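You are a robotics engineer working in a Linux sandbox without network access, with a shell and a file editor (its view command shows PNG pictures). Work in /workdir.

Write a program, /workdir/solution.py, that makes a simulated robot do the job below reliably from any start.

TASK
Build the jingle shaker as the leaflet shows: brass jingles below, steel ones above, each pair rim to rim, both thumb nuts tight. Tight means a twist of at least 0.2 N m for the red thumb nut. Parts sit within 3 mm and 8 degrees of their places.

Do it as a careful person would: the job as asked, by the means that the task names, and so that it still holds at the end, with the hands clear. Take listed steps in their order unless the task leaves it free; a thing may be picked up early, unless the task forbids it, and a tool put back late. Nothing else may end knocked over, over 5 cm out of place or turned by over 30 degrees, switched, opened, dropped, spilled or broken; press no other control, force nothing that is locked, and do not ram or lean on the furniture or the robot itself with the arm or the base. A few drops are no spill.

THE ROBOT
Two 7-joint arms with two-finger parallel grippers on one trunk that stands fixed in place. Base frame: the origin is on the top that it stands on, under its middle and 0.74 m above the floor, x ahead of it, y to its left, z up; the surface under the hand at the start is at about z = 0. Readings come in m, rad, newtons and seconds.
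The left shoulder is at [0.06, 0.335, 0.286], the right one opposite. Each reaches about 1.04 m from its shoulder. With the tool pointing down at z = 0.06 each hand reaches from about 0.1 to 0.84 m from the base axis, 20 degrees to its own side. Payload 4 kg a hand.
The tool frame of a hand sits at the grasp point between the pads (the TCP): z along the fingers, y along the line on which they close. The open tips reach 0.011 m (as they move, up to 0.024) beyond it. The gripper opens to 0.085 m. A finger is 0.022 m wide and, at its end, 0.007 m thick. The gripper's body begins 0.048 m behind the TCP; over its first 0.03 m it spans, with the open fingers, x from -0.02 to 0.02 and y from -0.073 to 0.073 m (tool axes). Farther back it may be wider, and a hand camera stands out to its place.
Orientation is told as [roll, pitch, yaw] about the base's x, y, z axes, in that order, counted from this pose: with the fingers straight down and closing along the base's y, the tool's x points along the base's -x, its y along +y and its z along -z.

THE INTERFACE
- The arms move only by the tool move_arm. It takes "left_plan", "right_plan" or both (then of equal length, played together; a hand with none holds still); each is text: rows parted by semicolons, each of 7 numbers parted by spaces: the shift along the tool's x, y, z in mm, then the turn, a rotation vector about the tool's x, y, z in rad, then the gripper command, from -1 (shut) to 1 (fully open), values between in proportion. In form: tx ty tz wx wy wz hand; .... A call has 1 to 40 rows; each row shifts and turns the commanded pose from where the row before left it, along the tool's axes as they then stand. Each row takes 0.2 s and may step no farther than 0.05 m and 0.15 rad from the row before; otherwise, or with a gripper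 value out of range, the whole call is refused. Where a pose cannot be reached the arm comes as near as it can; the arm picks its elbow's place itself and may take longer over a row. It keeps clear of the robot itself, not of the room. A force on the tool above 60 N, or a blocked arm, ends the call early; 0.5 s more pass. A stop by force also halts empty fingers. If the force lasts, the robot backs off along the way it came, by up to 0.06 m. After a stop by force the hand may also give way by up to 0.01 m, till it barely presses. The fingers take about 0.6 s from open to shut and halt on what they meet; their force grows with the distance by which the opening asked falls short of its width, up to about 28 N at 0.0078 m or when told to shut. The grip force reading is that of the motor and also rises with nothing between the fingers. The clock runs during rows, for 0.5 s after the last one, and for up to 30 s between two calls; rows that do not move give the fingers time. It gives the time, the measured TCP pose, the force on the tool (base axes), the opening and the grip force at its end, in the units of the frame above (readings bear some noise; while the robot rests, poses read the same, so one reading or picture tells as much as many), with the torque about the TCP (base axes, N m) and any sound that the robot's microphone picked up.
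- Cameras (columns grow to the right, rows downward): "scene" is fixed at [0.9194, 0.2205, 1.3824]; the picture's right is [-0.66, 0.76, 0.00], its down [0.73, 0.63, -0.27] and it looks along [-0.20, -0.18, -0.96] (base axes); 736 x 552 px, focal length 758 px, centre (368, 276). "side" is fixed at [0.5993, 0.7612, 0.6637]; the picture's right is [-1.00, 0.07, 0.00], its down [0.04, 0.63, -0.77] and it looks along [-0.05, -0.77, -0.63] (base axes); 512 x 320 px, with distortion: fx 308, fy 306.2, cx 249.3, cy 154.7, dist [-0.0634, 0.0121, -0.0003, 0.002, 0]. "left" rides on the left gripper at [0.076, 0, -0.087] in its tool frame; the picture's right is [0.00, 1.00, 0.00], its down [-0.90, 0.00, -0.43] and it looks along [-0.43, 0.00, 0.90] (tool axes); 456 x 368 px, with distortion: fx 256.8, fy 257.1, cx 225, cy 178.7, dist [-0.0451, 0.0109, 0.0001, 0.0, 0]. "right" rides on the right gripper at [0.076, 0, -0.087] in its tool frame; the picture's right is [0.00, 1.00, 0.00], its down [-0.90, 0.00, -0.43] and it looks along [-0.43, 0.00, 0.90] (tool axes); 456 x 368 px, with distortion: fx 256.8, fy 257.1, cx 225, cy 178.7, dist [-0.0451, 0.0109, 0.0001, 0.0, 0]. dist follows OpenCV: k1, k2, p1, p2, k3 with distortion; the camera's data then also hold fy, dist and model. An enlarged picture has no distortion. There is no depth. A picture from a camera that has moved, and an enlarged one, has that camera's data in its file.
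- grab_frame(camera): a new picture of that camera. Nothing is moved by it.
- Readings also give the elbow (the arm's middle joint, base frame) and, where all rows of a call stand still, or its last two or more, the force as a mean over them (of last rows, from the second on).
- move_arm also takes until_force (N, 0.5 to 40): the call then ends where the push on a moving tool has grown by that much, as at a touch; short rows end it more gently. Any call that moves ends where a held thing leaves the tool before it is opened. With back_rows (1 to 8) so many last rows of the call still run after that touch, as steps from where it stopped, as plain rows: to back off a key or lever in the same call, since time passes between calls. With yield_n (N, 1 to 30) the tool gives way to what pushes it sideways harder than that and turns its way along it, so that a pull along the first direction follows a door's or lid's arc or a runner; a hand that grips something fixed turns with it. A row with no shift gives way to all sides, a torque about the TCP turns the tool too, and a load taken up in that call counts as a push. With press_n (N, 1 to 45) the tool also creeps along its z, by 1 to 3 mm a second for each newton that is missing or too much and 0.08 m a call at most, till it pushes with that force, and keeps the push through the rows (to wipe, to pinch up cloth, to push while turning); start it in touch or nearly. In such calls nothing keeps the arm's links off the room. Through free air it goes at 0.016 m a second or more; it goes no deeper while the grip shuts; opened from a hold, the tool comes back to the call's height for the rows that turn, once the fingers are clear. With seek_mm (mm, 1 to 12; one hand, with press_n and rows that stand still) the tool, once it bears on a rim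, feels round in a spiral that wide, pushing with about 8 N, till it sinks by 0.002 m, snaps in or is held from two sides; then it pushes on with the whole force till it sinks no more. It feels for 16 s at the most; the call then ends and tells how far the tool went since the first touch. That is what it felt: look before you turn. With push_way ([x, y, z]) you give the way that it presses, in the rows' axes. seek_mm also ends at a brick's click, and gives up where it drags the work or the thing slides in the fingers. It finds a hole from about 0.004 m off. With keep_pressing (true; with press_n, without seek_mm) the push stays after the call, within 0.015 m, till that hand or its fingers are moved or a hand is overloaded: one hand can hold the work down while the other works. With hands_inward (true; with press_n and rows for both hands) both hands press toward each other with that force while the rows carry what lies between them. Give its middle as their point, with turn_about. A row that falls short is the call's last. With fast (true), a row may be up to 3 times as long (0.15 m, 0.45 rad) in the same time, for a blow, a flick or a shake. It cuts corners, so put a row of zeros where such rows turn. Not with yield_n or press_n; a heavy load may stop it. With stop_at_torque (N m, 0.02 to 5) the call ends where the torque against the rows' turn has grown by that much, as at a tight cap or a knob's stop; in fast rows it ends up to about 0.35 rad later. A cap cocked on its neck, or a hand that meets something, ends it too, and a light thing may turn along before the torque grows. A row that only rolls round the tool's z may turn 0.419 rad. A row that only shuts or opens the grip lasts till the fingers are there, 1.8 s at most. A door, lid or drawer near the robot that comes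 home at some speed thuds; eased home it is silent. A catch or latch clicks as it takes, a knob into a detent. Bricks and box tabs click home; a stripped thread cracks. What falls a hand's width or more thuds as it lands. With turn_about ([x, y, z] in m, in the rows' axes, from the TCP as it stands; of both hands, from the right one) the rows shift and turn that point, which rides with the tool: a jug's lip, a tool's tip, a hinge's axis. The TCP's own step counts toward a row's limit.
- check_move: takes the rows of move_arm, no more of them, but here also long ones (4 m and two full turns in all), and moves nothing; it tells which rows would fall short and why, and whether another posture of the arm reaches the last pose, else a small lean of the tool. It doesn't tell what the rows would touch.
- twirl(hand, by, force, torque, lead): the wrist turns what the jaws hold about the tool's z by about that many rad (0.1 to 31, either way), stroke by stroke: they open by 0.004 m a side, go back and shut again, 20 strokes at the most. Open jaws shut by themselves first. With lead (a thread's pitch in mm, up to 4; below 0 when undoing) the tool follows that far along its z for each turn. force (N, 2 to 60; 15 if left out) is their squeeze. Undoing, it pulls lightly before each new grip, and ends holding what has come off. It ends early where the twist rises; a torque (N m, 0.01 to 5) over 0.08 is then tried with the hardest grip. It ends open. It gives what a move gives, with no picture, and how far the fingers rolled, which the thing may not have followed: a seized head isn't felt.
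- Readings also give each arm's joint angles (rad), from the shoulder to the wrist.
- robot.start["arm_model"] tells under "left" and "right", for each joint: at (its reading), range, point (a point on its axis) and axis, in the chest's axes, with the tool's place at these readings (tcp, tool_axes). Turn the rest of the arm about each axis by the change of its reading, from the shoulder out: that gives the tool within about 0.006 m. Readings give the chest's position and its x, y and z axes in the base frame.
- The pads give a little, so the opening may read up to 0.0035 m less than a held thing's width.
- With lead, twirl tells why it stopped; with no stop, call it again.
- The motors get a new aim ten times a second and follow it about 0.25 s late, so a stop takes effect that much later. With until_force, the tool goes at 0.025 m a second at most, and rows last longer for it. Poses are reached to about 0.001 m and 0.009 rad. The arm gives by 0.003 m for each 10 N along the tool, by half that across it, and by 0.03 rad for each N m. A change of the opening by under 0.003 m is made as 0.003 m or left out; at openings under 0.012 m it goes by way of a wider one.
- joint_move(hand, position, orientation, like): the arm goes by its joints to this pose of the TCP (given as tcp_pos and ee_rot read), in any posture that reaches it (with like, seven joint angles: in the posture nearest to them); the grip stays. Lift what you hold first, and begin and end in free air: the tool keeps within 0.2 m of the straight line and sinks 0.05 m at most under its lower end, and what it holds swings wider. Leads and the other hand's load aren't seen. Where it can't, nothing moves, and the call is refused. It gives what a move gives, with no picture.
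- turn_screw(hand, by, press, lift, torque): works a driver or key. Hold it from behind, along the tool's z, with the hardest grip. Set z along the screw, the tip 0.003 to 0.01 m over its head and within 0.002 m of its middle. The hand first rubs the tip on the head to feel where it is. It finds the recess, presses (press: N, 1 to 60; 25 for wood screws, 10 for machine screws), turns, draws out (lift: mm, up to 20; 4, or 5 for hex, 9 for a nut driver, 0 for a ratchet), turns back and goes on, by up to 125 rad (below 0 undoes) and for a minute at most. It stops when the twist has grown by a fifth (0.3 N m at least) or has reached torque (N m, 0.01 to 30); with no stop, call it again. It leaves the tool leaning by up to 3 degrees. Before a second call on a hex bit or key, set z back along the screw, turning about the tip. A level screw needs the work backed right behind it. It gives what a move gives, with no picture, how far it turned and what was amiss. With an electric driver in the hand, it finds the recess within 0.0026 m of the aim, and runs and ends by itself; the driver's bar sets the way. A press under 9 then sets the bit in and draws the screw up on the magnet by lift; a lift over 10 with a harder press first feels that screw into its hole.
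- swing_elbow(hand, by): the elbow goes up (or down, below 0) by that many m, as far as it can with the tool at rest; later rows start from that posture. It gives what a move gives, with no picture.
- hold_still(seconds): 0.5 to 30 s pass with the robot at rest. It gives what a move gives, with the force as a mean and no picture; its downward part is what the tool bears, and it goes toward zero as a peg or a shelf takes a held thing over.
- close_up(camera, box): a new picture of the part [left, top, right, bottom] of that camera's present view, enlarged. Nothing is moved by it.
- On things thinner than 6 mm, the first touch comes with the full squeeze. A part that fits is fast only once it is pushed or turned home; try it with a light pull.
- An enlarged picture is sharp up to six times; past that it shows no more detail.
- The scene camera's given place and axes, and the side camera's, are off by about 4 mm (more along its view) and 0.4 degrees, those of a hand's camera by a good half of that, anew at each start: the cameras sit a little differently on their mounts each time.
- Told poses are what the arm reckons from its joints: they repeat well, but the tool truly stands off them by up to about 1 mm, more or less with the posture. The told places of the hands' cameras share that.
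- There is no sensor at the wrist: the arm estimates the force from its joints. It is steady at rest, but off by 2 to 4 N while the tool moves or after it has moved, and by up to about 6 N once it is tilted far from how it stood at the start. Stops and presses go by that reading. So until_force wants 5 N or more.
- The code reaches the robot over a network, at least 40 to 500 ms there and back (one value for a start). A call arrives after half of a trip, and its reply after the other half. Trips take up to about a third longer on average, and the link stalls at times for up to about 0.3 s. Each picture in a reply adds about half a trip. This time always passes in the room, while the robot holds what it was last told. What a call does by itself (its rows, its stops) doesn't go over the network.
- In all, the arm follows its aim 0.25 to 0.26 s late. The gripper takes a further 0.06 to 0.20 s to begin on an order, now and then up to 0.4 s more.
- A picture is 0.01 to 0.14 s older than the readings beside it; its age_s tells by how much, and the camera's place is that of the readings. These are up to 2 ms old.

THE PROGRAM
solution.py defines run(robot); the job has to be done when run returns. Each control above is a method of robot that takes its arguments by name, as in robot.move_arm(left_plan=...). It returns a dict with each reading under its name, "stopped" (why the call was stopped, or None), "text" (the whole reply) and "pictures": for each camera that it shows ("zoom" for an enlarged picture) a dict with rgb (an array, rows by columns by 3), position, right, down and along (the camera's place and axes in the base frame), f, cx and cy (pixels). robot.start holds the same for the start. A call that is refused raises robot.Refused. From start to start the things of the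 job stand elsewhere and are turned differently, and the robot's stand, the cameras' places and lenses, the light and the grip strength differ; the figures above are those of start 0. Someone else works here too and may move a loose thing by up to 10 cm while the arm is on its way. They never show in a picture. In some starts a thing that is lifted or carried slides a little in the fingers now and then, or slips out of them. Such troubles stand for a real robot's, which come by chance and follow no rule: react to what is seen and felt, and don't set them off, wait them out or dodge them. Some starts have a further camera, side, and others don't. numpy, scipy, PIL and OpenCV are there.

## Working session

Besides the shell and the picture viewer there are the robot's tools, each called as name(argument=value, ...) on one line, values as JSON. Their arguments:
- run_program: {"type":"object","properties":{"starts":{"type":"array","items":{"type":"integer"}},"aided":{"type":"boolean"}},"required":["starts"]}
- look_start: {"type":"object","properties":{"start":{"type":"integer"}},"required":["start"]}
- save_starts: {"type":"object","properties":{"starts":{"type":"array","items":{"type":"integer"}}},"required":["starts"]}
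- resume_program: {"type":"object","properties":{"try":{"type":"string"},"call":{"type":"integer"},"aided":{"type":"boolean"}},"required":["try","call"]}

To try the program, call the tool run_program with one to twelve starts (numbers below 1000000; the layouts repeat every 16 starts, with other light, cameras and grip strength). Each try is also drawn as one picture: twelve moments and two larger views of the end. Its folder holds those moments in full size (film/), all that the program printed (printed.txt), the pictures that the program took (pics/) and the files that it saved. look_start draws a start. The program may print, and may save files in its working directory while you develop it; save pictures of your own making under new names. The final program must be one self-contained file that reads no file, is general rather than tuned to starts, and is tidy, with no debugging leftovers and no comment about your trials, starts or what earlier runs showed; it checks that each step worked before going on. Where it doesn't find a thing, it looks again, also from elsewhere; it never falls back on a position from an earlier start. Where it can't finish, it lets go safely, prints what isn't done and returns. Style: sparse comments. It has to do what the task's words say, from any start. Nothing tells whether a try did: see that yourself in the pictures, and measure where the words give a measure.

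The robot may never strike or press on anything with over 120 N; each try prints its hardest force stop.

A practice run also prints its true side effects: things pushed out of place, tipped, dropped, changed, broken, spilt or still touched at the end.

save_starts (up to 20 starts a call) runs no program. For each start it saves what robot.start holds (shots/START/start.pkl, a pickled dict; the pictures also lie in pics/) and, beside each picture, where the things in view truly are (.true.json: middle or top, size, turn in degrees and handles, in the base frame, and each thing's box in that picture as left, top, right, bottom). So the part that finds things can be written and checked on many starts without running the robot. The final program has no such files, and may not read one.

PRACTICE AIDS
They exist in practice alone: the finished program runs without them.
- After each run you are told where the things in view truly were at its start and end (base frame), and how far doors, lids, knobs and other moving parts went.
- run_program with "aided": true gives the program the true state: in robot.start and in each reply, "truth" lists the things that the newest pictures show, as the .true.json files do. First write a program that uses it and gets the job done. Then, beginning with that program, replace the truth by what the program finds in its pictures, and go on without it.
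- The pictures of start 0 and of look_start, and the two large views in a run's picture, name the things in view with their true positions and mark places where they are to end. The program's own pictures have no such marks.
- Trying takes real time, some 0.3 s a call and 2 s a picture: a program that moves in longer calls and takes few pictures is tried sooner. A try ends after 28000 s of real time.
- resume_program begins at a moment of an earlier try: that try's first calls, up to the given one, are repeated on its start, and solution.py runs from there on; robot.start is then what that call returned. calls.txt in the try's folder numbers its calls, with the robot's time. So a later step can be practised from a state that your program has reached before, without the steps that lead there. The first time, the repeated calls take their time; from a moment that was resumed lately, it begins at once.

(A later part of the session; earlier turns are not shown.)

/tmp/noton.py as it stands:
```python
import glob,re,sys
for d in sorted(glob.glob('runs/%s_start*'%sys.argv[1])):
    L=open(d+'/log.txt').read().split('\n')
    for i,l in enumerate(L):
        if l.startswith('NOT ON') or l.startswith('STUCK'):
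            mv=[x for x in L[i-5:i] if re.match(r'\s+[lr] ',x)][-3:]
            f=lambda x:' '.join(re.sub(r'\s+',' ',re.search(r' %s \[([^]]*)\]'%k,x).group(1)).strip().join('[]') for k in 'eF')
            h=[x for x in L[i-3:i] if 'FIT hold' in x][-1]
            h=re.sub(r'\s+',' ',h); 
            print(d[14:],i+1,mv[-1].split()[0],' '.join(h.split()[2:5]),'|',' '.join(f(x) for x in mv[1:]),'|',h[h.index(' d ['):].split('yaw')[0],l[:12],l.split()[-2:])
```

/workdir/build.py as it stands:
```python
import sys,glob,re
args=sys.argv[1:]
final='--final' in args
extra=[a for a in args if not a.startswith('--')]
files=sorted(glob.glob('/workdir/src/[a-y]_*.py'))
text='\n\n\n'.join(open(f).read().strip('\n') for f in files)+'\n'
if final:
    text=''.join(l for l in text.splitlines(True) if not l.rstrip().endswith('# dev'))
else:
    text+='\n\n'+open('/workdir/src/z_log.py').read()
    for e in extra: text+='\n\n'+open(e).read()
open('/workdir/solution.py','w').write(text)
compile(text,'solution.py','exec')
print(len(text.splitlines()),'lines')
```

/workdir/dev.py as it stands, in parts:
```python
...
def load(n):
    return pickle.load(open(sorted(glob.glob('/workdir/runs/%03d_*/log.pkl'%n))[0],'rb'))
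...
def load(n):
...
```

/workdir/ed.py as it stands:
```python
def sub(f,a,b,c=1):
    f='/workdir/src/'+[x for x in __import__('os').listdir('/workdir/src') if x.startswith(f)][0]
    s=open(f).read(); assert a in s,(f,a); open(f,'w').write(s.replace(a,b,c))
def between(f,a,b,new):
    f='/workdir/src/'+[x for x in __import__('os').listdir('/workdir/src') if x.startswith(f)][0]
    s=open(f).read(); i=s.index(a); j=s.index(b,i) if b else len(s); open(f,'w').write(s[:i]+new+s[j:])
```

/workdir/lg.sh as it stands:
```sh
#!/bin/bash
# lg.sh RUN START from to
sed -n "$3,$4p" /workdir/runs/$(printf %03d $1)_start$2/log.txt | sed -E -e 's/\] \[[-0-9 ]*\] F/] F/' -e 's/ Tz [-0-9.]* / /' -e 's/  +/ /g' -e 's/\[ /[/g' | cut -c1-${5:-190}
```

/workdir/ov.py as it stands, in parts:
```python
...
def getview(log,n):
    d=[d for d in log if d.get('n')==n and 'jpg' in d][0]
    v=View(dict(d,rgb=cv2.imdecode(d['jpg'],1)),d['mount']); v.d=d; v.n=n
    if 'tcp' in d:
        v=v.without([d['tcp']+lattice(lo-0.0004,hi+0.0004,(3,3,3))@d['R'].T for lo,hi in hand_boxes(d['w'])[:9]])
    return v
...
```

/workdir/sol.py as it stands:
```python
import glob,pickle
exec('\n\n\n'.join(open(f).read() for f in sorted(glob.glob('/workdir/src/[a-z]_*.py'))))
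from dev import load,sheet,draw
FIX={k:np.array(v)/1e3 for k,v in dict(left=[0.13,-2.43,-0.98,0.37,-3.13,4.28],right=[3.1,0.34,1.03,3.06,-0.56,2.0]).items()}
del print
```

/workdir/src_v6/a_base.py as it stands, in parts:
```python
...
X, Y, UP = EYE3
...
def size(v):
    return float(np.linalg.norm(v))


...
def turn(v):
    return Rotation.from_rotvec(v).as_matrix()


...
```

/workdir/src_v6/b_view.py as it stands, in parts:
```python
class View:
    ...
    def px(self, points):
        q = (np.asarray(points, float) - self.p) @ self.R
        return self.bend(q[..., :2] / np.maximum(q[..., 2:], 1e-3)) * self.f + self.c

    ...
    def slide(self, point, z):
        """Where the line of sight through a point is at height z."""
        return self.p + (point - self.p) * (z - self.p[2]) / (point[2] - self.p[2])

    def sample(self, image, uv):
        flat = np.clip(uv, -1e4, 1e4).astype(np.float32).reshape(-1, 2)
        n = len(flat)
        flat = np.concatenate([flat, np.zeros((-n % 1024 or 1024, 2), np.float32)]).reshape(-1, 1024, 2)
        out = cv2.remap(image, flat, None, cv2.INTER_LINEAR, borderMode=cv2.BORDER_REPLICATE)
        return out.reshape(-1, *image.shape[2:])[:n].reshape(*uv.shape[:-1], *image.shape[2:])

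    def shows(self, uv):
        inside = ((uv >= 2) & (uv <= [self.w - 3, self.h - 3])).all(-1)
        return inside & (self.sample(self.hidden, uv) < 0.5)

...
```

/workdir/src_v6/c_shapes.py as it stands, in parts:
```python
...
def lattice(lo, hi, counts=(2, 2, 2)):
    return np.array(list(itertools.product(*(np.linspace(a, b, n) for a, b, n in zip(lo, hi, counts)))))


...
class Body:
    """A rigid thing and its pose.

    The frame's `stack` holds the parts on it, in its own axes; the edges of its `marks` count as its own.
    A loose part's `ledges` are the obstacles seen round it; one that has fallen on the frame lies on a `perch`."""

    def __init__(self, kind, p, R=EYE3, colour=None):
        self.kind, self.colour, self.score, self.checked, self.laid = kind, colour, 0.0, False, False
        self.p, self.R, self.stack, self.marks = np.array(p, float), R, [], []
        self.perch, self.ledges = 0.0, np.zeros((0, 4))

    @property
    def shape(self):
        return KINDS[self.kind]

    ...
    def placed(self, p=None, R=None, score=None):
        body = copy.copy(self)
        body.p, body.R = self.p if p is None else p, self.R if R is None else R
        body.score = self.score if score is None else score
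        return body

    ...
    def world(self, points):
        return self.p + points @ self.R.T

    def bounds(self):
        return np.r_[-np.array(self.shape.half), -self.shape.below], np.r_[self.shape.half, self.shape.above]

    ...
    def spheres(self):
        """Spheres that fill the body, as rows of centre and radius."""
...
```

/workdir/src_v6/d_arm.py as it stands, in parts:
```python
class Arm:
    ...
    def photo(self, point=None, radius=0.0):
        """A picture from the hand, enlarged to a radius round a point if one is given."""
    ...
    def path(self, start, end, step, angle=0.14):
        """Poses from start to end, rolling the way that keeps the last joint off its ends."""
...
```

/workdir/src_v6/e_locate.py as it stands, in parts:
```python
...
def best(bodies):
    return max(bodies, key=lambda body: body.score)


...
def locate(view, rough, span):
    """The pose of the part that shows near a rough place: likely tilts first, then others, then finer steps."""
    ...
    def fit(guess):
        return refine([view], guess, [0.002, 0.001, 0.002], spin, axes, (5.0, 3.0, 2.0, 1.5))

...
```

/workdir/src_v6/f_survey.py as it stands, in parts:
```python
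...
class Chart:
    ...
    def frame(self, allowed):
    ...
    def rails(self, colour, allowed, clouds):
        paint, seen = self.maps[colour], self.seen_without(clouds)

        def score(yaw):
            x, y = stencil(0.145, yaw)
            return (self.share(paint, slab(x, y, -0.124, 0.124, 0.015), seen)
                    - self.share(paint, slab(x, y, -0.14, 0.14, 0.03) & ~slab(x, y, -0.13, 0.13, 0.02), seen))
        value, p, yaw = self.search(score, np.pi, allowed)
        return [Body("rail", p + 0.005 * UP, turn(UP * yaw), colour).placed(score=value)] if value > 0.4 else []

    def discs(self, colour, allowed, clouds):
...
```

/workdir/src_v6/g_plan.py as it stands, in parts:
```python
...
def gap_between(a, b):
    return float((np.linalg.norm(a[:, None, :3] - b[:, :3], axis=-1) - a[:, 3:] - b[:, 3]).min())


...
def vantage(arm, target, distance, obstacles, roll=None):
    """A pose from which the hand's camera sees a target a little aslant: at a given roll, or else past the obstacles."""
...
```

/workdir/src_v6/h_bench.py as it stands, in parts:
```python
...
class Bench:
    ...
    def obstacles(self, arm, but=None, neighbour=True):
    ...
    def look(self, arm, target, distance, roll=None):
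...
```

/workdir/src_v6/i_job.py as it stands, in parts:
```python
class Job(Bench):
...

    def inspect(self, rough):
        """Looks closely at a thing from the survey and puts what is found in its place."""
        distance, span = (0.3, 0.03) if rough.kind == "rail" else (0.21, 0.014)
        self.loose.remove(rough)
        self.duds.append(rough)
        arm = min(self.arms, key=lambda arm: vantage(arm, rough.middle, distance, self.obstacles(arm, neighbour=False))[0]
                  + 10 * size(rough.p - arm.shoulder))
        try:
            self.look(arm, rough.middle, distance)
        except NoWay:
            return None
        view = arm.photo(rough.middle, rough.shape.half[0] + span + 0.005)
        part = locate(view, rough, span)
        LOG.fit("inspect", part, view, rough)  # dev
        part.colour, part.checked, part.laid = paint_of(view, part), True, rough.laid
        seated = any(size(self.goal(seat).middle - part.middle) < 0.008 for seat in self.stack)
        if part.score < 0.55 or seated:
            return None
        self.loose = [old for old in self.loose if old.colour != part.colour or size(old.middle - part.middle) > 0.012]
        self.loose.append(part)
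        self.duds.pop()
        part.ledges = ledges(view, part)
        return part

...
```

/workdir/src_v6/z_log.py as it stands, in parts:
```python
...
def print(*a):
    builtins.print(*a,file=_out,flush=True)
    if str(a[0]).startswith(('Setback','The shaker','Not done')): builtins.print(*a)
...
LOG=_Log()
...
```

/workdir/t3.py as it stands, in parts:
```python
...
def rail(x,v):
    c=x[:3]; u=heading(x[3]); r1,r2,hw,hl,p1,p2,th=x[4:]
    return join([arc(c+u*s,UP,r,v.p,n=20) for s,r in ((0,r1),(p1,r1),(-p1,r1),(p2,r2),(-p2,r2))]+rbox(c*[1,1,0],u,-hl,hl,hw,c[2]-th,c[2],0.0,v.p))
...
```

```bash
cd /workdir && ./lg.sh 25 111 685 775 170 | grep -v travel; python ov.py 25.111 "[171,172,173,174,175,185,186,187]" 4 0.9
```

```text
 l 830.4 [0.5154 0.1662 0.1762] e [0.1 0.4 0.5] F [0.1 -0.7 -0.1] w 0.0558 0.0 q [0.5 0.5 0.3 1.6 -0.2 1. -0.2] ed 33 gap 99 
 l 832.2 [0.5672 0.3226 0.2042] e [0.6 0.1 0.4] F [0.9 -0.3 -0.3] w 0.0558 0.1 q [0.2 0.6 0.3 1.5 -0.2 1.2 0.1] ed 34 gap 102 
 l 833.3 [0.5671 0.3222 0.2043] e [0.5 -0.3 0.5] F [1.1 -0.2 -0.2] w 0.0558 0.0 q [0.2 0.6 0.3 1.5 -0.2 1.2 0.1] ed 33 gap 102 
 FIT inspect #163 rail green score 0.86 [516.2 316.6 31.8] d [3.8 -5.8 6.8] tilt 0.6 yaw 2.71
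way 0.0553 left [0. 0. 0.0137] 0.0
 l 835.6 [0.517 0.3163 0.1373] e [0.9 -0.2 0.4] F [-1.1 -0.3 -0.3] w 0.0456 0.1 q [0.2 0.5 0.3 1.7 -0.2 0.9 0.1] ed 36 gap 101 
 l 838.5 [0.5159 0.3168 0.0859] e [-0.2 0.3 0.4] F [-0.1 0.8 0.7] w 0.0456 0.1 q [0.2 0.6 0.3 1.8 -0.2 0.7 0.1] ed 40 gap 101 
 l 839.7 [0.516 0.3167 0.0859] e [-0.1 0.2 0.4] F [-0.2 0.7 0.8] w 0.0456 0.1 q [0.2 0.6 0.3 1.8 -0.2 0.7 0.1] ed 40 gap 101 
 FIT before pick #164 rail green score 0.86 [516.3 316.8 31.4] d [0.1 0. -0.4] tilt 1.0 yaw 2.72
 l 841.2 [0.5161 0.3167 0.075 ] e [-0.2 -0.1 -0.1] F [-1.5 -0.6 1.6] w 0.0456 0.0 q [0.2 0.6 0.3 1.8 -0.2 0.7 0.1] ed 39 gap 101 
 l 843.3 [0.5157 0.317 0.045 ] e [-0.6 0.2 -0.1] F [-0.8 -0.1 1. ] w 0.0456 0.0 q [0.2 0.7 0.2 1.8 -0.2 0.7 0.1] ed 38 gap 100 
 l 845.1 [0.5158 0.3169 0.0452] e [-0.5 0.1 0.1] F [-1. 0. 0.9] w 0.032 23.1 q [0.2 0.7 0.2 1.8 -0.2 0.7 0.1] ed 38 gap 100 
 l 846.6 [0.5157 0.3176 0.0652] e [-0.6 0.8 0.1] F [-0.6 -0.7 -0.5] w 0.032 22.8 q [0.2 0.7 0.2 1.8 -0.2 0.7 0.1] ed 39 gap 101 
 l 848.5 [0.5279 0.2621 0.1462] e [0.1 0.1 -0.3] F [0.3 -1.2 -0.4] w 0.032 22.9 q [0.3 0.6 0.3 1.7 -0.2 0.9 0. ] ed 34 gap 100 
 l 850.5 [0.5625 0.0962 0.1632] e [-0.3 -0.7 -0.8] F [0. -0.8 -1.4] w 0.032 22.4 q [0.6 0.7 0.2 1.3 -0.2 1.1 -0.2] ed 31 gap 91 
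 l 852.2 [0.5853 -0.0134 0.1752] e [-0.9 -0.2 -0.5] F [0.3 0.2 0. ] w 0.032 23.6 q [0.7 0.9 0.2 0.9 -0.2 1.3 -0.3] ed 22 gap 81 
 l 853.3 [0.5852 -0.013 0.1751] e [-1. 0.2 -0.6] F [0.2 0.2 -0.1] w 0.032 22.7 q [0.7 0.9 0.2 0.9 -0.2 1.3 -0.3] ed 22 gap 81 
 FIT sight_frame #165 frame None score 0.77 [557.2 -53. -0. ] d [0.2 -0. -0. ] tilt 0.0 yaw 167.77
 FIT hold #165 rail green score 0.91 [585.6 -13. 156.9] d [0.4 0. -4.5] tilt 0.4 yaw 167.51
 FIT bolt #166 frame None score 0.88 [557.2 -53. -0. ] d [-0. -0.1 0. ] tilt 0.0 yaw 167.76
 l 856.1 [0.4648 -0.0992 0.1801] e [-0.3 0.3 -0.2] F [-0.5 -0.3 -1.2] w 0.032 22.7 q [0.9 0.8 0.2 1.1 -0.1 1.3 -0.5] ed 23 gap 79 
 l 857.2 [0.465 -0.0992 0.1799] e [-0.1 0.3 -0.4] F [-0.5 -0.4 -1.3] w 0.032 22.7 q [0.9 0.8 0.2 1.1 -0.1 1.3 -0.5] ed 22 gap 79 
 FIT bolt #167 frame None score 0.90 [557.1 -52.7 -0. ] d [-0.1 0.3 0. ] tilt 0.0 yaw 167.68
NOTE bolt 0.9011 0.2162 -0.138
 l 859.5 [0.5558 -0.0528 0.1796] e [-1. -0.1 -0.7] F [-1.7 -0.3 -1.7] w 0.032 23.4 q [0.7 0.9 0.2 0.9 -0.1 1.3 -0.4] ed 20 gap 79 
 l 860.8 [0.5566 -0.052 0.1482] e [-0.2 0.7 16. ] F [0. -0.7 -1.4] w 0.0 16.6 q [0.7 0.9 0.2 1. -0.1 1.3 -0.4] ed 20 gap 77 stopped in row 4 (left hand): the held thing l
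Setback: stopped in row 4 (left hand): the held thing left the tool; the commanded pose is now the measured one
 l 863.6 [0.5566 -0.052 0.1483] e [0. 0. 0.1] F [0.2 0. -1.5] w 0.0082 0.0 q [0.7 0.9 0.2 1. -0.1 1.3 -0.4] ed 20 gap 77 
 l 867.6 [0.5064 0.2224 0.2895] e [0.3 -0.9 0.2] F [-0.4 -0.2 -0.4] w 0.0082 0.1 q [0.4 0.4 0.3 1.5 -0.1 1.3 -0.2] ed 25 gap 102 
 l 869.5 [0.4697 0.42 0.3896] e [-0.3 0. -0.4] F [-1.6 -1.2 0.5] w 0.0082 0.0 q [0.1 0.3 0.4 1.3 -0.1 1.6 0.1] ed 29 gap 105 
survey False (0.8089701533317566, array([0.5425, -0.0525, 0. ]), 2.905) True
loose green 0.97 (0.548 -0.050); red 0.82 (0.493 0.167); red 0.82 (0.405 0.135);
 l 881.5 [0.5199 0.1374 0.3121] e [-0.7 1.4 0.5] F [-0.4 -0.9 -1.1] w 0.0564 0.0 q [0.5 0.4 0.2 1.3 -0.1 1.3 0.1] ed 14 gap 100 
 l 883.4 [0.5565 -0.0665 0.255 ] e [-0.3 0.3 -0.7] F [-0.4 0.4 -0.9] w 0.0564 0.1 q [0.7 0.7 0.1 1. -0.1 1.3 0.2] ed 5 gap 85 
 l 885.3 [0.5567 -0.0674 0.2559] e [-0.1 -0.6 0.2] F [-0.7 2. -0.1] w 0.0564 0.1 q [0.7 0.7 0.1 1. -0.1 1.3 0.2] ed 4 gap 85 
 FIT sight_frame #169 frame None score 0.45 [558.5 -67.6 -0. ] d [16. -15.1 -0. ] tilt 0.0 yaw 169.04
 FIT seat #170 rail green score 0.50 [558.1 -67.1 94.4] d [-0.4 0.8 4.5] tilt 3.6 yaw 167.69
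 l 887.9 [0.569 -0.0676 0.2561] e [-0.4 -0.3 0.4] F [-0.4 0.8 -1.5] w 0.0564 0.0 q [0.8 0.8 0.2 0.9 -0.1 1.4 -0.3] ed 18 gap 81 
 l 889.6 [0.5791 -0.068 0.255 ] e [0.3 -0.4 -0.7] F [0.3 1.2 0.5] w 0.0564 0.1 q [0.8 0.8 0.3 0.8 -0.1 1.4 -0.6] ed 26 gap 78 
 l 890.6 [0.5782 -0.0671 0.2552] e [-0.6 0.5 -0.5] F [0. 0.2 -0.3] w 0.0564 0.0 q [0.8 0.8 0.3 0.8 -0.1 1.4 -0.6] ed 26 gap 78 
 FIT sight_frame #171 frame None score 0.62 [557.3 -49.8 -0. ] d [-1.3 17.8 -0. ] tilt 0.0 yaw 169.25
 FIT seat #172 rail green score 0.90 [556.7 -49.8 100.2] d [-0.2 -0.4 10.2] tilt 6.1 yaw 169.35
 l 894.7 [0.5153 0.2164 0.3338] e [-0. -0.4 -0.2] F [-0.5 -0.2 -1.7] w 0.0564 0.1 q [0.5 0.3 0.3 1.4 -0.1 1.4 -0.3] ed 31 gap 101 
 l 896.7 [0.4697 0.4196 0.3894] e [-0.3 -0.4 -0.6] F [-0.2 0.1 0.5] w 0.0564 0.2 q [0.1 0.3 0.5 1.3 -0.1 1.6 0.1] ed 33 gap 104 
 r 898.7 [0.4846 -0.259 0.3191] e [-0.7 1.3 -0.1] F [-0.5 -0.2 0. ] w 0.0561 0.1 q [0.3 0.3 0.2 1.5 0. 1.4 0.4] ed 11 gap 71 
 r 900.6 [0.5 -0.1001 0.2482] e [-0.5 0.3 -0.2] F [1. -0.3 -0.6] w 0.0561 0.2 q [0.5 0.5 -0.1 1.4 0.2 1.3 0.7] ed 11 gap 66 
 r 902.5 [0.5122 0.033 0.1886] e [-1. 0.2 -0.8] F [0.4 -0.5 0.3] w 0.0558 0.0 q [0.7 0.8 -0.2 1.1 0.3 1.4 1.1] ed 26 gap 52 
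 r 903.6 [0.5122 0.0325 0.189 ] e [-1. -0.3 -0.4] F [0.6 -0.8 0.5] w 0.0558 0.1 q [0.7 0.8 -0.2 1.1 0.3 1.4 1.1] ed 25 gap 52 
 FIT inspect #173 rail green score 0.70 [560.2 -37.7 22.1] d [12.1 10.2 -2.4] tilt 25.4 yaw 166.68
 r 911.5 [0.4976 -0.1274 0.2608] e [-0.4 -0.4 0.6] F [1.1 0. 0.2] w 0.0561 0.1 q [0.5 0.5 -0. 1.4 0.1 1.3 0.6] ed 5 gap 67 
 r 913.6 [0.4818 -0.2871 0.3308] e [-0.9 -0.3 -0.2] F [0.5 3.1 -0.1] w 0.0561 0.0 q [0.3 0.3 0.2 1.5 0. 1.4 0.3] ed 12 gap 71 
 r 915.5 [0.4703 -0.42 0.3902] e [0.3 0. 0.2] F [-0.3 3. -0.2] w 0.0561 0.0 q [0. 0.3 0.4 1.3 -0.1 1.6 0.1] ed 26 gap 72 
survey False (0.8082543611526489, array([0.5425, -0.0525, 0. ]), 2.905) True
loose green 0.97 (0.548 -0.050); red 0.82 (0.493 0.167); red 0.82 (0.405 0.135);
 r 926.5 [0.5012 -0.2355 0.3098] e [0.2 0.7 0. ] F [-0.8 0.7 1.6] w 0.0561 0.1 q [0.4 0.4 0.2 1.4 0. 1.4 0.3] ed 14 gap 69 
 r 929.0 [0.5267 -0.083 0.2425] e [-0.2 -0. -0.4] F [-1.4 1.4 1.1] w 0.0558 0.1 q [0.6 0.6 0. 1.2 0.1 1.4 0.5] ed 4 gap 64 
 r 930.7 [0.5473 0.0391 0.1888] e [-0.2 -0.5 -0.6] F [-0.8 1.7 0.2] w 0.0558 0.0 q [0.7 0.9 -0.1 0.8 0.2 1.6 0.8] ed 15 gap 45 
 r 932.6 [0.5475 0.0387 0.1892] e [-0. -0.9 -0.2] F [-1.1 1.5 0.4] w 0.0561 0.1 q [0.7 0.9 -0.1 0.8 0.2 1.6 0.8] ed 16 gap 45 
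 FIT inspect #175 rail green score 0.72 [556.5 -43.7 14. ] d [9.4 7.1 -11. ] tilt 10.2 yaw 169.08
 r 935.4 [0.5163 -0.1446 0.2691] e [-0.2 -0.3 -0.5] F [-0.5 2. 0.5] w 0.0561 0.1 q [0.5 0.5 0. 1.3 0.1 1.4 0.4] ed 2 gap 67 
 r 937.4 [0.4908 -0.2981 0.3376] e [0.1 -0.7 1.1] F [1.2 0.7 -0.2] w 0.0561 0.0 q [0.2 0.3 0.2 1.4 0. 1.4 0.2] ed 15 gap 71 
 r 939.1 [0.4698 -0.4196 0.3905] e [-0.2 0.4 0.5] F [1.6 1.1 0. ] w 0.0558 0.1 q [0.1 0.3 0.4 1.3 -0.1 1.6 0.1] ed 28 gap 72 
 l 941.4 [0.4695 0.4201 0.3399] e [-0.5 0.1 -0.1] F [-0.4 -1. -0.9] w 0.0564 0.1 q [0.1 0.3 0.4 1.5 -0.1 1.4 0.1] ed 35 gap 104 
 l 944.0 [0.6202 0.2997 0.3404] e [0.2 -0.3 0.4] F [-0.6 -0.2 -1.9] w 0.0564 0.0 q [0.3 0.3 0.4 1.5 -0.2 0.9 0.1] ed 30 gap 103 
 l 946.4 [0.5599 0.0497 0.3396] e [-0.1 -0.3 -0.4] F [-0.5 1.4 0.1] w 0.0564 0.1 q [0.6 0.4 0.2 1.3 -0.1 1.2 0.1] ed 13 gap 99 
 l 948.5 [0.4197 0.1207 0.3405] e [-0.3 0.7 0.5] F [1.3 -0.4 -1. ] w 0.0564 0.0 q [0.6 0.2 0.1 1.5 -0. 1.4 0. ] ed 8 gap 102 
 l 951.1 [0.4486 0.2905 0.3689] e [0.1 -1. 0.3] F [-1.2 -0.3 0.1] w 0.0564 0.1 q [0.4 0.2 0.4 1.5 -0.1 1.5 0.1] ed 23 gap 104 
 l 952.6 [0.4698 0.4195 0.3897] e [-0.2 -0.5 -0.3] F [-0.9 -1. -0.5] w 0.0564 0.1 q [0.2 0.3 0.5 1.3 -0.1 1.6 0.1] ed 39 gap 104 
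 r 953.9 [0.4704 -0.4198 0.3405] e [0.4 0.2 0.5] F [-0.2 2.3 1.2] w 0.0561 0.0 q [0.1 0.3 0.4 1.5 -0.1 1.4 0.1] ed 29 gap 72 
 r 956.4 [0.6202 -0.2996 0.34 ] e [0.2 0.4 0. ] F [-1.1 1.3 -1.5] w 0.0561 0.0 q [0.2 0.3 0.2 1.5 -0.1 0.9 0.1] ed 19 gap 71 
 r 959.0 [0.5599 -0.0493 0.3394] e [-0.1 0.7 -0.6] F [0.5 1.2 -0.8] w 0.0561 0.1 q [0.6 0.4 0.1 1.3 -0.1 1.2 0. ] ed 7 gap 67 
```

View /tmp/a.png

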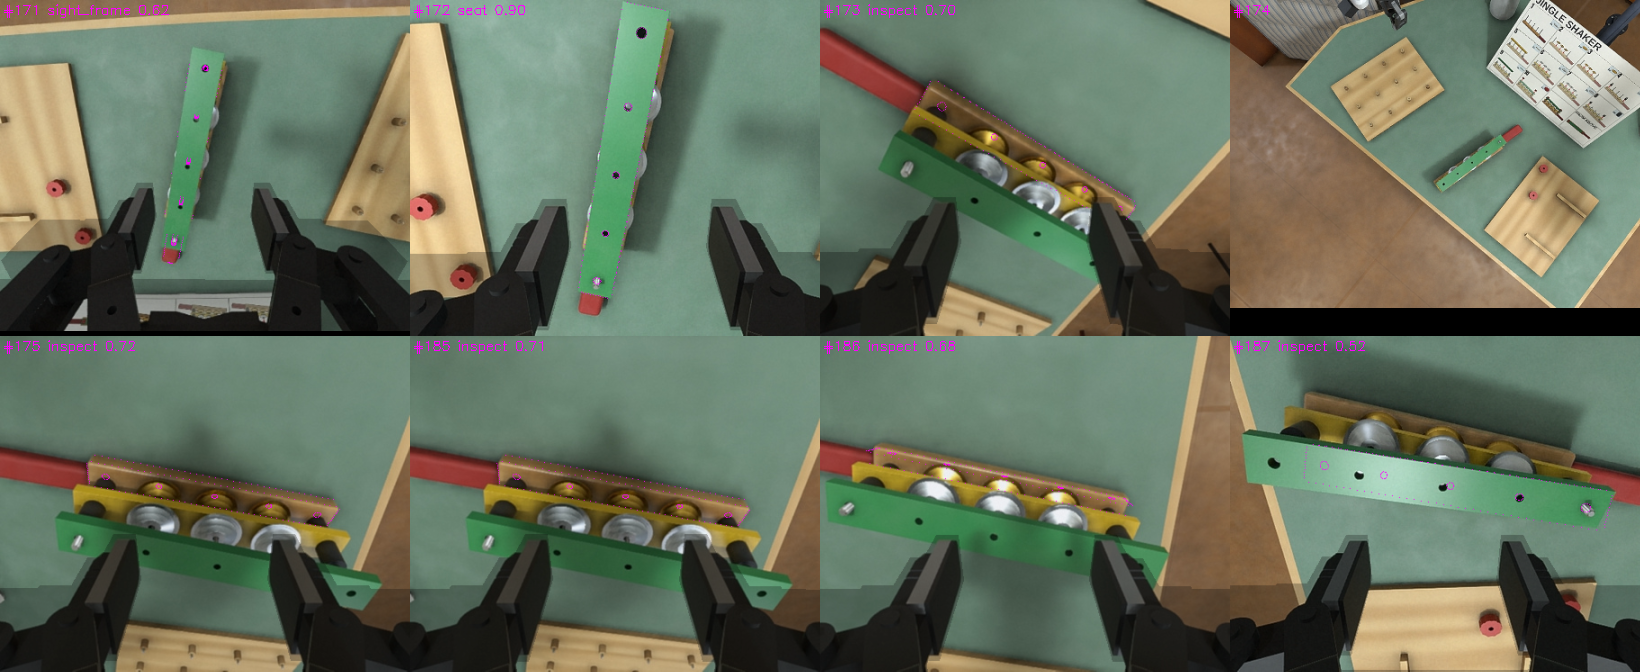

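```bash
cd /workdir && cat src/g_plan.py; python /tmp/noton.py 025
```

```text
SAFE = 0.117
HOPELESS = 40.0
PINCH = (0.3, 0.38)
CAMERA = np.array([0.075, 0.0, -0.087])


def crowding(p, R, boxes, obstacles, margin=0.004):
    """A penalty for hand poses that come within a margin of obstacle spheres."""
    lo, hi = p.min(0) - 0.42, p.max(0) + 0.42
    obstacles = obstacles[((obstacles[:, :3] > lo) & (obstacles[:, :3] < hi)).all(1)].astype(np.float32)
    local = (obstacles[None, :, :3] - p[:, None].astype(np.float32)) @ R.astype(np.float32)
    gap = np.full(local.shape[:2], 1.0, np.float32)
    for lo, hi in boxes.astype(np.float32):
        out = np.abs(local - (lo + hi) / 2) - (hi - lo) / 2
        x, y, z = np.moveaxis(out, -1, 0)
        outside = np.sqrt(np.maximum(x, 0) ** 2 + np.maximum(y, 0) ** 2 + np.maximum(z, 0) ** 2)
        gap = np.minimum(gap, outside + np.minimum(np.maximum(np.maximum(x, y), z), 0))
    return 4 * over(obstacles[:, 3] - gap, -margin, margin).max(1, initial=0.0)


def gap_between(a, b):
    return float((np.linalg.norm(a[:, None, :3] - b[:, :3], axis=-1) - a[:, 3:] - b[:, 3]).min())


def lowest(R, boxes):
    """How far the lowest corner of the boxes lies under the TCP."""
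    return -(np.vstack([lattice(lo, hi) for lo, hi in boxes]) @ R[..., 2, :].T).min(0)


def envelope(width, held=None):
    """Boxes round the hand and what it holds."""
    if held is None:
        return hand_boxes(width)
    pieces = [held.hull()[k:k + 16] for k in (0, 12, 20, 32)] if held.kind == "rail" else [held.hull()]
    return np.vstack([hand_boxes(width), [[piece.min(0), piece.max(0)] for piece in pieces]])


def grip_width(part):
    return 2 * part.shape.half[1]


def holding(part, pitch, offset=0.0):
    """The part in tool axes when it is gripped with the hand pitched against it."""
    R, pad = tool(0.0, pitch).T, min(part.shape.grip, 0.006)
    if lies_flat(part):
        return part.placed(np.array([-0.0105 * np.sign(pitch), 0.0, tip_reach(0.045) - 0.0006]), R)
    depth = part.shape.grip - pad + 0.004 * (abs(pitch) > (0.4 if part.kind == "spacer" else 2.0))
    return part.placed((tip_reach(grip_width(part)) - pad) * UP + R @ [offset, 0.0, depth], R)


def alike(part):
    """Poses in which a part would look and lie the same."""
    if part.kind == "rail":
        return [part, part.placed(R=part.R @ turn(np.pi * UP))]
    ends = [part]
    if part.kind == "spacer" and part.tilt > 1.0:
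        ends.append(part.placed(part.world(-0.026 * UP), part.R @ turn(np.pi * X)))
    poses = []
    for end in ends:
        axis = end.R[:, 2]
        y = unit(np.cross(UP, axis)) if end.tilt > 0.1 else unit(np.cross(axis, end.R[:, 0]))
        R = np.column_stack([np.cross(y, axis), y, axis])
        poses += [end.placed(R=R @ turn(UP * a)) for a in np.arange(24) * np.pi / 12]
    return poses


def other_way_up(part):
    """A cup is a dome seen from below."""
    if part.kind == "nut":
        return part
    return Body("cup" if part.kind == "dome" else "dome", part.world(-0.0006 * UP), part.R @ turn(np.pi * X), part.colour)


def hand_pose(part, hold):
    R = part.R @ hold.R.T
    return part.p - R @ hold.p, R


def floor_under(part):
    return max([0.0] + [z for z in (TRAY_TOP, part.perch) if z < part.hull()[:, 2].min() + 0.0035])


def lies_flat(part):
    """Whether this is a dome whose rim is so low that only the pads' corners can catch it."""
    return part.kind == "dome" and part.tilt < 0.08 and part.p[2] - floor_under(part) < 0.003


def likeness(p, R, q, S):
    """How nearly hand poses put the fingers where another pose does."""
    return np.exp(-dot(p - q, p - q) / 0.02 ** 2 - (1 - np.abs(R[..., 1] @ S[:, 1])) / 0.15 - (1 - R[..., 2] @ S[:, 2]) / 0.04)


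def rank(arm, poses, hold, opening, obstacles, floor, taking=False, steady=0.1, shunned=()):
    """Cost and hand pose for the best of a part's poses; the hand is raised to keep its fingers off the floor."""
    p, R = (np.array(each) for each in zip(*(hand_pose(pose, hold) for pose in poses)))
    boxes = hand_boxes(opening)
    lift = np.maximum(floor + 0.0015 + lowest(R, hand_boxes(grip_width(hold))[:8]) - p[:, 2], 0)
    p = p + lift[:, None] * UP
    above = p + UP * np.maximum(SAFE + lowest(R, envelope(opening, hold)) - p[:, 2], 0.02)[:, None]
    cost = (np.maximum(arm.strain(p, R), arm.strain(above, R))
            + crowding(p + (0.001 if taking else 0.004) * UP, R, boxes, obstacles)
            + taking * over(lift, 0, 0.003) + over(lowest(R, boxes[8:]) - p[:, 2], -0.02, 0.003)
            + over(np.abs(R[:, 2, 1]), 0.05, 0.3) + 0.1 * np.abs(arm.posture(p, R)[4])
            + 4 * sum(likeness(p, R, *pose) for pose in shunned))
    k = np.argmin(cost + steady * Rotation.from_matrix(R @ arm.aim_R.T).magnitude())
    return float(cost[k]), p[k], R[k]


def vantage(arm, target, distance, obstacles, roll=None):
    """A pose from which the hand's camera sees a target a little aslant: at a given roll, or else past the obstacles."""
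    poses, cost = [], []
    for yaw, pitch, aside in itertools.product(np.arange(16) * np.pi / 8, (0.0, 0.15, 0.4, -0.2), (0.0, 0.3)):
        R = tool(yaw, pitch)
        p = target - R @ (CAMERA + distance * np.array([-np.sin(0.445 - aside), 0.0, np.cos(0.445 - aside)]))
        poses.append((np.r_[p[:2], max(p[2], SAFE + 0.03)], R))
        cost.append(2 * abs(pitch) + aside + over(-abs(0.445 - aside - pitch), -0.25, 0.1))
    p, R = (np.array(each) for each in zip(*poses))
    rolls = arm.posture(p, R)[4]
    cost = np.array(cost) + arm.strain(p, R) + crowding(p, R, envelope(arm.opening, arm.held), obstacles, 0.02)
    sight = target + np.linspace(0.15, 0.8, 10)[:, None, None] * (p + R @ CAMERA - target)
    gap = (cdist(sight.reshape(-1, 3), obstacles[:, :3]) - obstacles[:, 3]).min(1).reshape(10, -1).min(0)
    cost += 0.3 * np.abs(rolls) + over(-gap, -0.012, 0.007) if roll is None else 4 * (rolls - roll) ** 2
    return float(cost.min()), *poses[cost.argmin()]
100 651 l #154 spacer black | [-0.1 -0.4 0.2] [1.1 0.4 1.2] [0.2 -0.5 33.9] [1. 1.6 1.6] |  d [-0.3 -0.2 -0.1] tilt 0.1  STUCK 0.0339 ['STUCK', '0.0339']
100 861 l #189 nut red | [0.5 0.1 0.3] [1.1 -0.5 0.6] [0.4 -0.2 2.5] [0.2 0.6 5.] |  d [0.5 0.3 0.4] tilt 0.4  NOT ON True  ['0.0006', '0.0097']
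101 413 l #102 rail yellow | [-0.2 0.2 -0.4] [1.1 -0.8 -0.1] [-0.4 -0.1 0.4] [1.5 0.9 -0.4] |  d [ 0.4 0.3 -2.9] tilt 2.8  NOT ON False ['0.003', '0.0489']
103 736 l #171 rail green | [0.5 -0.2 0.3] [-0.5 -0.6 -0.8] [1. -0.3 2.7] [-1.8 0.5 2.4] |  d [0.2 0.2 0.4] tilt 2.4  NOT ON True  ['0.0006', '0.0399']
104 799 l #181 nut red | [-0.1 0.2 -0.2] [-0.7 -0.7 0.2] [0.4 0.1 1.8] [-1. -1.4 4.4] |  d [ 0.2 -0.6 0.9] tilt 0.4  NOT ON True  ['0.0011', '0.0051']
104 813 l #186 nut red | [-0. 0.3 -0.3] [-1.4 -1.9 0.4] [0.3 -0.3 2.2] [-3.3 -0.7 5.5] |  d [ 0.5 -0.2 0.5] tilt 0.2  NOT ON True  ['0.0007', '0.0069']
105 639 l #153 spacer black | [0. -0.6 -0.2] [-2.7 0.1 -1.] [-0.1 -0.4 5.4] [-5.4 1.2 9.3] |  d [ 0.1 -0.4 0.4] tilt 0.1  NOT ON True  ['0.0006', '0.0013']
105 651 l #157 spacer black | [0.2 -0. -0.6] [-1. -0.3 -0.4] [0.4 -0.4 5.5] [-3.7 1.5 7.7] |  d [-0. 0.1 -0.1] tilt 0.1  NOT ON True  ['0.0001', '0.0014']
105 805 l #189 nut red | [-0.2 -0.2 -0.3] [-1.6 -0.3 -0.9] [-0. -0.4 1.9] [-2.5 0.9 3.] |  d [0.7 0.1 1. ] tilt 0.7  NOT ON True  ['0.0012', '0.0115']
105 819 l #194 nut red | [0.3 -0.2 0.4] [-2.3 0.3 -1.3] [0.1 -0.3 1.9] [-3.6 2.1 1.8] |  d [0.4 0.1 0.7] tilt 0.7  NOT ON True  ['0.0008', '0.0135']
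109 359 l #95 spacer black | [0.3 0.2 -0.6] [0.3 -1.2 2.7] [0.6 -0.5 5.1] [-0.8 0.9 9.9] |  d [-0.1 -0.4 0.4] tilt 0.3  NOT ON True  ['0.0006', '0.0008']
96 850 l #184 rail green | [0.1 -0.3 0.4] [0.2 -0.6 1.1] [0.4 0.1 2.] [-0.9 -0.3 5.] |  d [-0.2 -0.1 -4.4] tilt 0.6  NOT ON True  ['0.0044', '0.0097']
96 868 l #188 rail green | [0.2 -0. -0.] [0.7 -1. 0.9] [0.7 0.6 2.6] [-0.8 2. 4.9] |  d [ 0.1 -0.2 0.3] tilt 2.7  NOT ON True  ['0.0003', '0.0383']
97 393 l #102 rail yellow | [0.3 0.1 -0.4] [1.1 -0.9 0.8] [0.5 -0.9 7.5] [2.3 -0.7 1.2] |  d [0.4 0.1 0.6] tilt 0.4  NOT ON stopp ['0.0007', '0.0083']
97 411 l #106 rail yellow | [-0. 0. -0.] [1.7 -0.4 1.9] [0.5 -0.9 8.3] [-2.6 0.7 12.9] |  d [ 0. -0. 0.1] tilt 0.7  NOT ON True  ['0.0001', '0.0101']
97 431 l #110 rail yellow | [0.4 0.8 0.4] [0.7 -0.3 -1.7] [0.4 -0.7 7.6] [1.3 -0.5 2.2] |  d [ 0.6 -0.1 0.6] tilt 0.5  NOT ON stopp ['0.0008', '0.0102']
97 449 l #114 rail yellow | [0.1 -0.2 0.5] [0.6 -2. 0.9] [1. -0.8 6.8] [-1.1 1.3 10.3] |  d [ 0.2 -0.6 1.5] tilt 0.7  NOT ON True  ['0.0016', '0.0123']
97 467 l #118 rail yellow | [0.1 -0.4 0.2] [1.4 -2. 0.2] [0.4 -1.2 8.2] [1.1 -0.9 2.2] |  d [ 0.1 -0.1 0.4] tilt 0.7  NOT ON stopp ['0.0004', '0.0075']
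97 876 l #196 rail green | [-0.3 -0.2 -0.3] [0.6 0.2 0.9] [0.3 -1.3 2.5] [-0.2 1.2 4.6] |  d [-0.6 0.3 -0. ] tilt 2.7  NOT ON True  ['0.0009', '0.0412']
97 924 l #207 nut red | [-0.2 -0.3 -0.1] [-0.4 -0.7 0.3] [-0. -0.2 2.6] [-1.7 0. 6.] |  d [ 0.5 -0.2 0.6] tilt 1.0  NOT ON True  ['0.0008', '0.0141']
```

```bash
cd /workdir && cat > /tmp/e1.py <<'EOF'
import sys; sys.path.insert(0,'/workdir')
from ed import *
sub('c_','''A loose part's `ledges` are the obstacles seen round it; one that has fallen on the frame lies on a `perch`."""''',
'''A loose part's `ledges` are the obstacles seen round it; one that has fallen on the frame lies on a `perch`,
    somewhere up the `ray` along which the survey saw it."""''')
sub('c_','self.perch, self.ledges = 0.0, np.zeros((0, 4))','self.perch, self.ray, self.ledges = 0.0, UP, np.zeros((0, 4))')
sub('f_','''        return [Body("rail", p + 0.005 * UP, turn(UP * yaw), colour).placed(score=value)] if value > 0.4 else []
''','''        rail = Body("rail", p + 0.005 * UP, turn(UP * yaw), colour).placed(score=value)
        rail.ray = self.view.slide(p, p[2] + 1.0) - p
        return [rail] if value > 0.4 else []
''')
sub('i_','''    def inspect(self, rough):
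''','''    def perches(self, rough):
        """A thing from the survey at each height where it may lie: a rail over the frame may be up on its posts."""
        if rough.kind != "rail" or rough.checked or gap_between(rough.spheres(), self.frame.spheres()) > 0.02:
            return [rough]
        raised = [rough.placed(rough.p + height * rough.ray) for height in (0.0, 0.03, 0.06, 0.09)]
        for each in raised:
            each.perch = each.p[2] - rough.p[2]
        return raised

    def inspect(self, rough):
''')
between('i_','''        arm = min(self.arms, key=lambda arm: vantage(arm, rough.middle''','''        LOG.fit("inspect"''','''        perches = self.perches(rough)
        target = perches[len(perches) // 2].middle
        arm = min(self.arms, key=lambda arm: vantage(arm, target, distance, self.obstacles(arm, neighbour=False))[0]
                  + 10 * size(rough.p - arm.shoulder))
        try:
            self.look(arm, target, distance)
        except NoWay:
            return None
        view = arm.photo(target, rough.shape.half[0] + span + 0.005)
        part = best(locate(view, each, span) for each in perches)
''')
EOF
python /tmp/e1.py; python build.py; cat sol.py dev.py | head -60
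cat > /tmp/hue.py <<'EOF'
import sys,glob; sys.path.insert(0,'/workdir')
from ov import *
import os
for d in sorted(glob.glob('runs/02[2-5]_start*')):
    r=os.path.basename(d); key='%d.%s'%(int(r[:3]),r[9:])
    try: log=load(key)
    except Exception as e: continue
    out=[]
    for x in log:
        if x.get('fit')=='inspect' and x['kind']=='rail':
            v=getview(log,x['n']); part=Body('rail',x['p'],x['R'])
            lo,hi=part.bounds(); uv=v.px(part.world(lattice(0.8*lo+0.2*hi,0.2*lo+0.8*hi,(8,8,3))))
            if not v.shows(uv).any(): continue
            r,g,b=np.log(v.sample(v.rgb,uv[v.shows(uv)])+4).T
            q=lambda a:'%.2f/%.2f/%.2f'%tuple(np.percentile(a,[15,50,85]))
            print(key,x['n'],x['colour'],'%.2f'%x['score'],'z%.0f'%(1000*x['p'][2]),'g-r',q(g-r),'g-b',q(g-b))
EOF
python /tmp/hue.py > /tmp/hue.txt; wc -l /tmp/hue.txt; grep 25.111 /tmp/hue.txt; for c in green yellow; do grep -v 25.111 /tmp/hue.txt | grep $c | sort -k7,7 -g | sed -n '1,3p;$p'; grep -v 25.111 /tmp/hue.txt | grep $c | sort -k9,9 -g | sed -n '1,3p;$p'; done
```

```text
1864 lines
import glob,pickle
exec('\n\n\n'.join(open(f).read() for f in sorted(glob.glob('/workdir/src/[a-z]_*.py'))))
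from dev import load,sheet,draw
FIX={k:np.array(v)/1e3 for k,v in dict(left=[0.13,-2.43,-0.98,0.37,-3.13,4.28],right=[3.1,0.34,1.03,3.06,-0.56,2.0]).items()}
del print
import pickle, glob, numpy as np, cv2
from PIL import Image
def load(n):
    return pickle.load(open(sorted(glob.glob('/workdir/runs/%03d_*/log.pkl'%n))[0],'rb'))
def sheet(ims,out='/tmp/a.png',cols=4,labels=None,scale=1):
    ims=[cv2.resize(np.ascontiguousarray(i),None,fx=scale,fy=scale,interpolation=cv2.INTER_AREA if scale<1 else cv2.INTER_CUBIC) for i in ims]
    h=max(i.shape[0] for i in ims); w=max(i.shape[1] for i in ims)
    rows=-(-len(ims)//cols); M=np.zeros((rows*h,cols*w,3),np.uint8)
    for k,i in enumerate(ims):
        if i.ndim==2: i=np.dstack([i]*3)
        i=np.ascontiguousarray(i.astype(np.uint8))
        if labels is not None: cv2.putText(i,str(labels[k]),(3,14),0,0.45,(255,0,255),1)
        M[k//cols*h:k//cols*h+i.shape[0],k%cols*w:k%cols*w+i.shape[1]]=i
    Image.fromarray(M).save(out)
def draw(view,P,col=(255,0,255),im=None,s=1):
    if im is None:
        im=cv2.resize(view.rgb.astype(np.uint8),None,fx=s,fy=s,interpolation=cv2.INTER_CUBIC)
    for u,v in (view.px(P)+0.5)*s-0.5:
        if 0<=u<im.shape[1]-1 and 0<=v<im.shape[0]-1: im[int(round(v)):int(round(v))+1+(s>1.5),int(round(u)):int(round(u))+1+(s>1.5)]=col
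    return im
def load(n):
    f=open(rundir(n)+'/log.pkl','rb'); out=[]
    while True:
        try: d=pickle.load(f)
        except Exception: break
        if isinstance(d,list): return d
        out.append(d)
    return out

def rundir(n):
    a=str(n).split('.')
    return sorted(glob.glob('/workdir/runs/%03d_start%s'%(int(a[0]),a[1] if len(a)>1 else '*')))[0]
149 /tmp/hue.txt
25.111 97 yellow 0.82 z33 g-r -0.12/-0.11/-0.10 g-b 0.79/0.96/1.02
25.111 163 green 0.86 z32 g-r 0.49/0.65/0.72 g-b 0.33/0.41/0.45
25.111 173 green 0.70 z22 g-r -0.30/-0.24/-0.20 g-b 0.45/0.59/1.13
25.111 175 green 0.72 z14 g-r -0.34/-0.27/-0.21 g-b 0.44/0.62/1.18
25.111 185 green 0.71 z14 g-r -0.34/-0.27/-0.22 g-b 0.43/0.64/1.19
25.111 186 green 0.68 z16 g-r -0.30/-0.26/-0.10 g-b 0.18/0.50/0.91
25.111 187 green 0.52 z62 g-r 0.22/0.35/0.55 g-b 0.11/0.20/0.35
25.111 188 green 0.88 z16 g-r -0.25/-0.19/-0.14 g-b 0.28/0.43/0.83
25.111 189 green 0.82 z37 g-r 0.17/0.21/0.23 g-b 0.14/0.16/0.18
25.111 190 green 0.42 z57 g-r 0.19/0.21/0.22 g-b 0.15/0.16/0.17
25.111 192 green 0.72 z14 g-r -0.34/-0.27/-0.21 g-b 0.43/0.65/1.14
25.111 202 green 0.72 z14 g-r -0.35/-0.27/-0.22 g-b 0.45/0.64/1.14
25.111 203 green 0.67 z17 g-r -0.29/-0.26/-0.08 g-b 0.14/0.50/0.84
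25.111 204 green 0.85 z25 g-r -0.25/-0.18/-0.05 g-b 0.12/0.39/0.91
25.111 205 green 0.41 z12 g-r 0.21/0.23/0.24 g-b 0.13/0.14/0.16
25.111 206 green 0.74 z14 g-r -0.18/0.01/0.20 g-b 0.12/0.25/0.43
25.111 208 green 0.74 z14 g-r -0.34/-0.27/-0.21 g-b 0.42/0.64/1.07
25.111 210 green 0.73 z14 g-r -0.36/-0.27/-0.22 g-b 0.44/0.65/1.14
25.111 220 green 0.69 z11 g-r -0.35/-0.27/-0.21 g-b 0.45/0.69/1.26
25.111 221 green 0.76 z16 g-r -0.29/-0.26/-0.02 g-b 0.17/0.52/0.83
25.111 222 green 0.84 z16 g-r -0.25/-0.19/-0.11 g-b 0.18/0.45/0.97
25.111 223 green 0.53 z65 g-r 0.21/0.35/0.55 g-b 0.11/0.21/0.35
25.111 224 green 0.37 z20 g-r 0.22/0.23/0.24 g-b 0.13/0.14/0.16
25.111 226 green 0.73 z14 g-r -0.35/-0.27/-0.21 g-b 0.44/0.66/1.16
25.111 228 green 0.72 z14 g-r -0.34/-0.27/-0.21 g-b 0.43/0.62/1.14
25.111 238 green 0.74 z14 g-r -0.33/-0.27/-0.21 g-b 0.42/0.64/1.13
25.111 239 green 0.68 z17 g-r -0.30/-0.26/-0.08 g-b 0.14/0.50/0.86
25.111 240 green 0.84 z16 g-r -0.24/-0.20/-0.10 g-b 0.20/0.44/0.96
25.111 241 green 0.64 z80 g-r 0.22/0.31/0.55 g-b 0.10/0.18/0.35
25.111 244 green 0.72 z14 g-r -0.34/-0.27/-0.20 g-b 0.43/0.66/1.13
25.111 246 green 0.61 z15 g-r -0.35/-0.27/-0.20 g-b 0.54/1.01/1.52
25.111 256 green 0.72 z14 g-r -0.35/-0.27/-0.22 g-b 0.43/0.65/1.15
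25.111 257 green 0.84 z16 g-r -0.25/-0.21/-0.10 g-b 0.19/0.45/0.98
25.111 258 green 0.34 z30 g-r 0.21/0.22/0.23 g-b 0.14/0.15/0.16
25.111 259 green 0.70 z15 g-r -0.30/-0.26/-0.10 g-b 0.18/0.50/0.92
25.111 260 green 0.53 z66 g-r 0.21/0.36/0.56 g-b 0.10/0.20/0.35
25.111 262 green 0.60 z52 g-r -0.17/0.04/0.08 g-b -0.03/0.01/0.97
25.111 264 green 0.70 z11 g-r -0.35/-0.28/-0.21 g-b 0.45/0.68/1.25
25.111 274 green 0.88 z16 g-r -0.24/-0.19/-0.09 g-b 0.20/0.42/0.88
25.111 275 green 0.74 z14 g-r -0.35/-0.27/-0.21 g-b 0.43/0.65/1.13
25.111 276 green 0.68 z15 g-r -0.30/-0.26/-0.07 g-b 0.14/0.50/0.89
25.111 277 green 0.74 z13 g-r -0.18/0.00/0.21 g-b 0.13/0.24/0.44
25.111 278 green 0.40 z15 g-r 0.22/0.23/0.24 g-b 0.13/0.14/0.16
25.111 281 green 0.69 z10 g-r -0.33/-0.27/-0.21 g-b 0.44/0.68/1.26
25.111 291 green 0.86 z17 g-r -0.25/-0.19/-0.11 g-b 0.26/0.40/0.84
25.111 292 green 0.73 z14 g-r -0.34/-0.27/-0.21 g-b 0.43/0.64/1.18
25.111 293 green 0.69 z18 g-r -0.29/-0.26/-0.07 g-b 0.14/0.51/0.84
25.111 294 green 0.82 z37 g-r 0.18/0.21/0.24 g-b 0.13/0.16/0.17
25.111 295 green 0.33 z70 g-r 0.19/0.21/0.23 g-b 0.13/0.16/0.17
25.111 297 green 0.73 z14 g-r -0.35/-0.27/-0.21 g-b 0.43/0.65/1.11
25.111 307 green 0.87 z16 g-r -0.25/-0.18/-0.10 g-b 0.30/0.42/0.87
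25.111 308 green 0.82 z25 g-r 0.18/0.21/0.24 g-b 0.14/0.16/0.19
25.111 309 green 0.70 z14 g-r -0.30/-0.26/-0.13 g-b 0.27/0.50/0.92
22.8 244 green 0.81 z8 g-r 0.29/0.48/0.63 g-b 0.14/0.26/0.36
24.74 161 green 0.90 z30 g-r 0.35/0.47/0.59 g-b 0.19/0.29/0.38
22.58 146 green 0.85 z30 g-r 0.37/0.47/0.58 g-b 0.28/0.37/0.44
24.36 170 green 0.87 z10 g-r 0.63/0.71/0.75 g-b 0.39/0.42/0.45
22.8 244 green 0.81 z8 g-r 0.29/0.48/0.63 g-b 0.14/0.26/0.36
24.74 161 green 0.90 z30 g-r 0.35/0.47/0.59 g-b 0.19/0.29/0.38
25.101 168 green 0.82 z31 g-r 0.45/0.62/0.68 g-b 0.23/0.34/0.36
24.36 170 green 0.87 z10 g-r 0.63/0.71/0.75 g-b 0.39/0.42/0.45
22.58 81 yellow 0.85 z31 g-r -0.21/-0.19/-0.08 g-b 0.62/0.86/0.95
24.74 79 yellow 0.89 z31 g-r -0.21/-0.19/-0.08 g-b 0.42/0.78/0.87
22.17 83 yellow 0.76 z35 g-r -0.20/-0.20/-0.19 g-b 0.91/1.13/1.23
24.5 82 yellow 0.75 z35 g-r -0.00/0.00/0.00 g-b 0.73/0.91/0.98
24.12 103 yellow 0.62 z15 g-r -0.11/-0.07/0.20 g-b 0.13/0.53/0.93
24.12 107 yellow 0.66 z11 g-r -0.12/-0.07/0.19 g-b 0.14/0.57/0.95
24.12 111 yellow 0.63 z12 g-r -0.12/-0.07/0.19 g-b 0.14/0.54/1.09
24.5 85 yellow 0.81 z13 g-r -0.14/-0.14/-0.13 g-b 0.95/1.08/1.16
```

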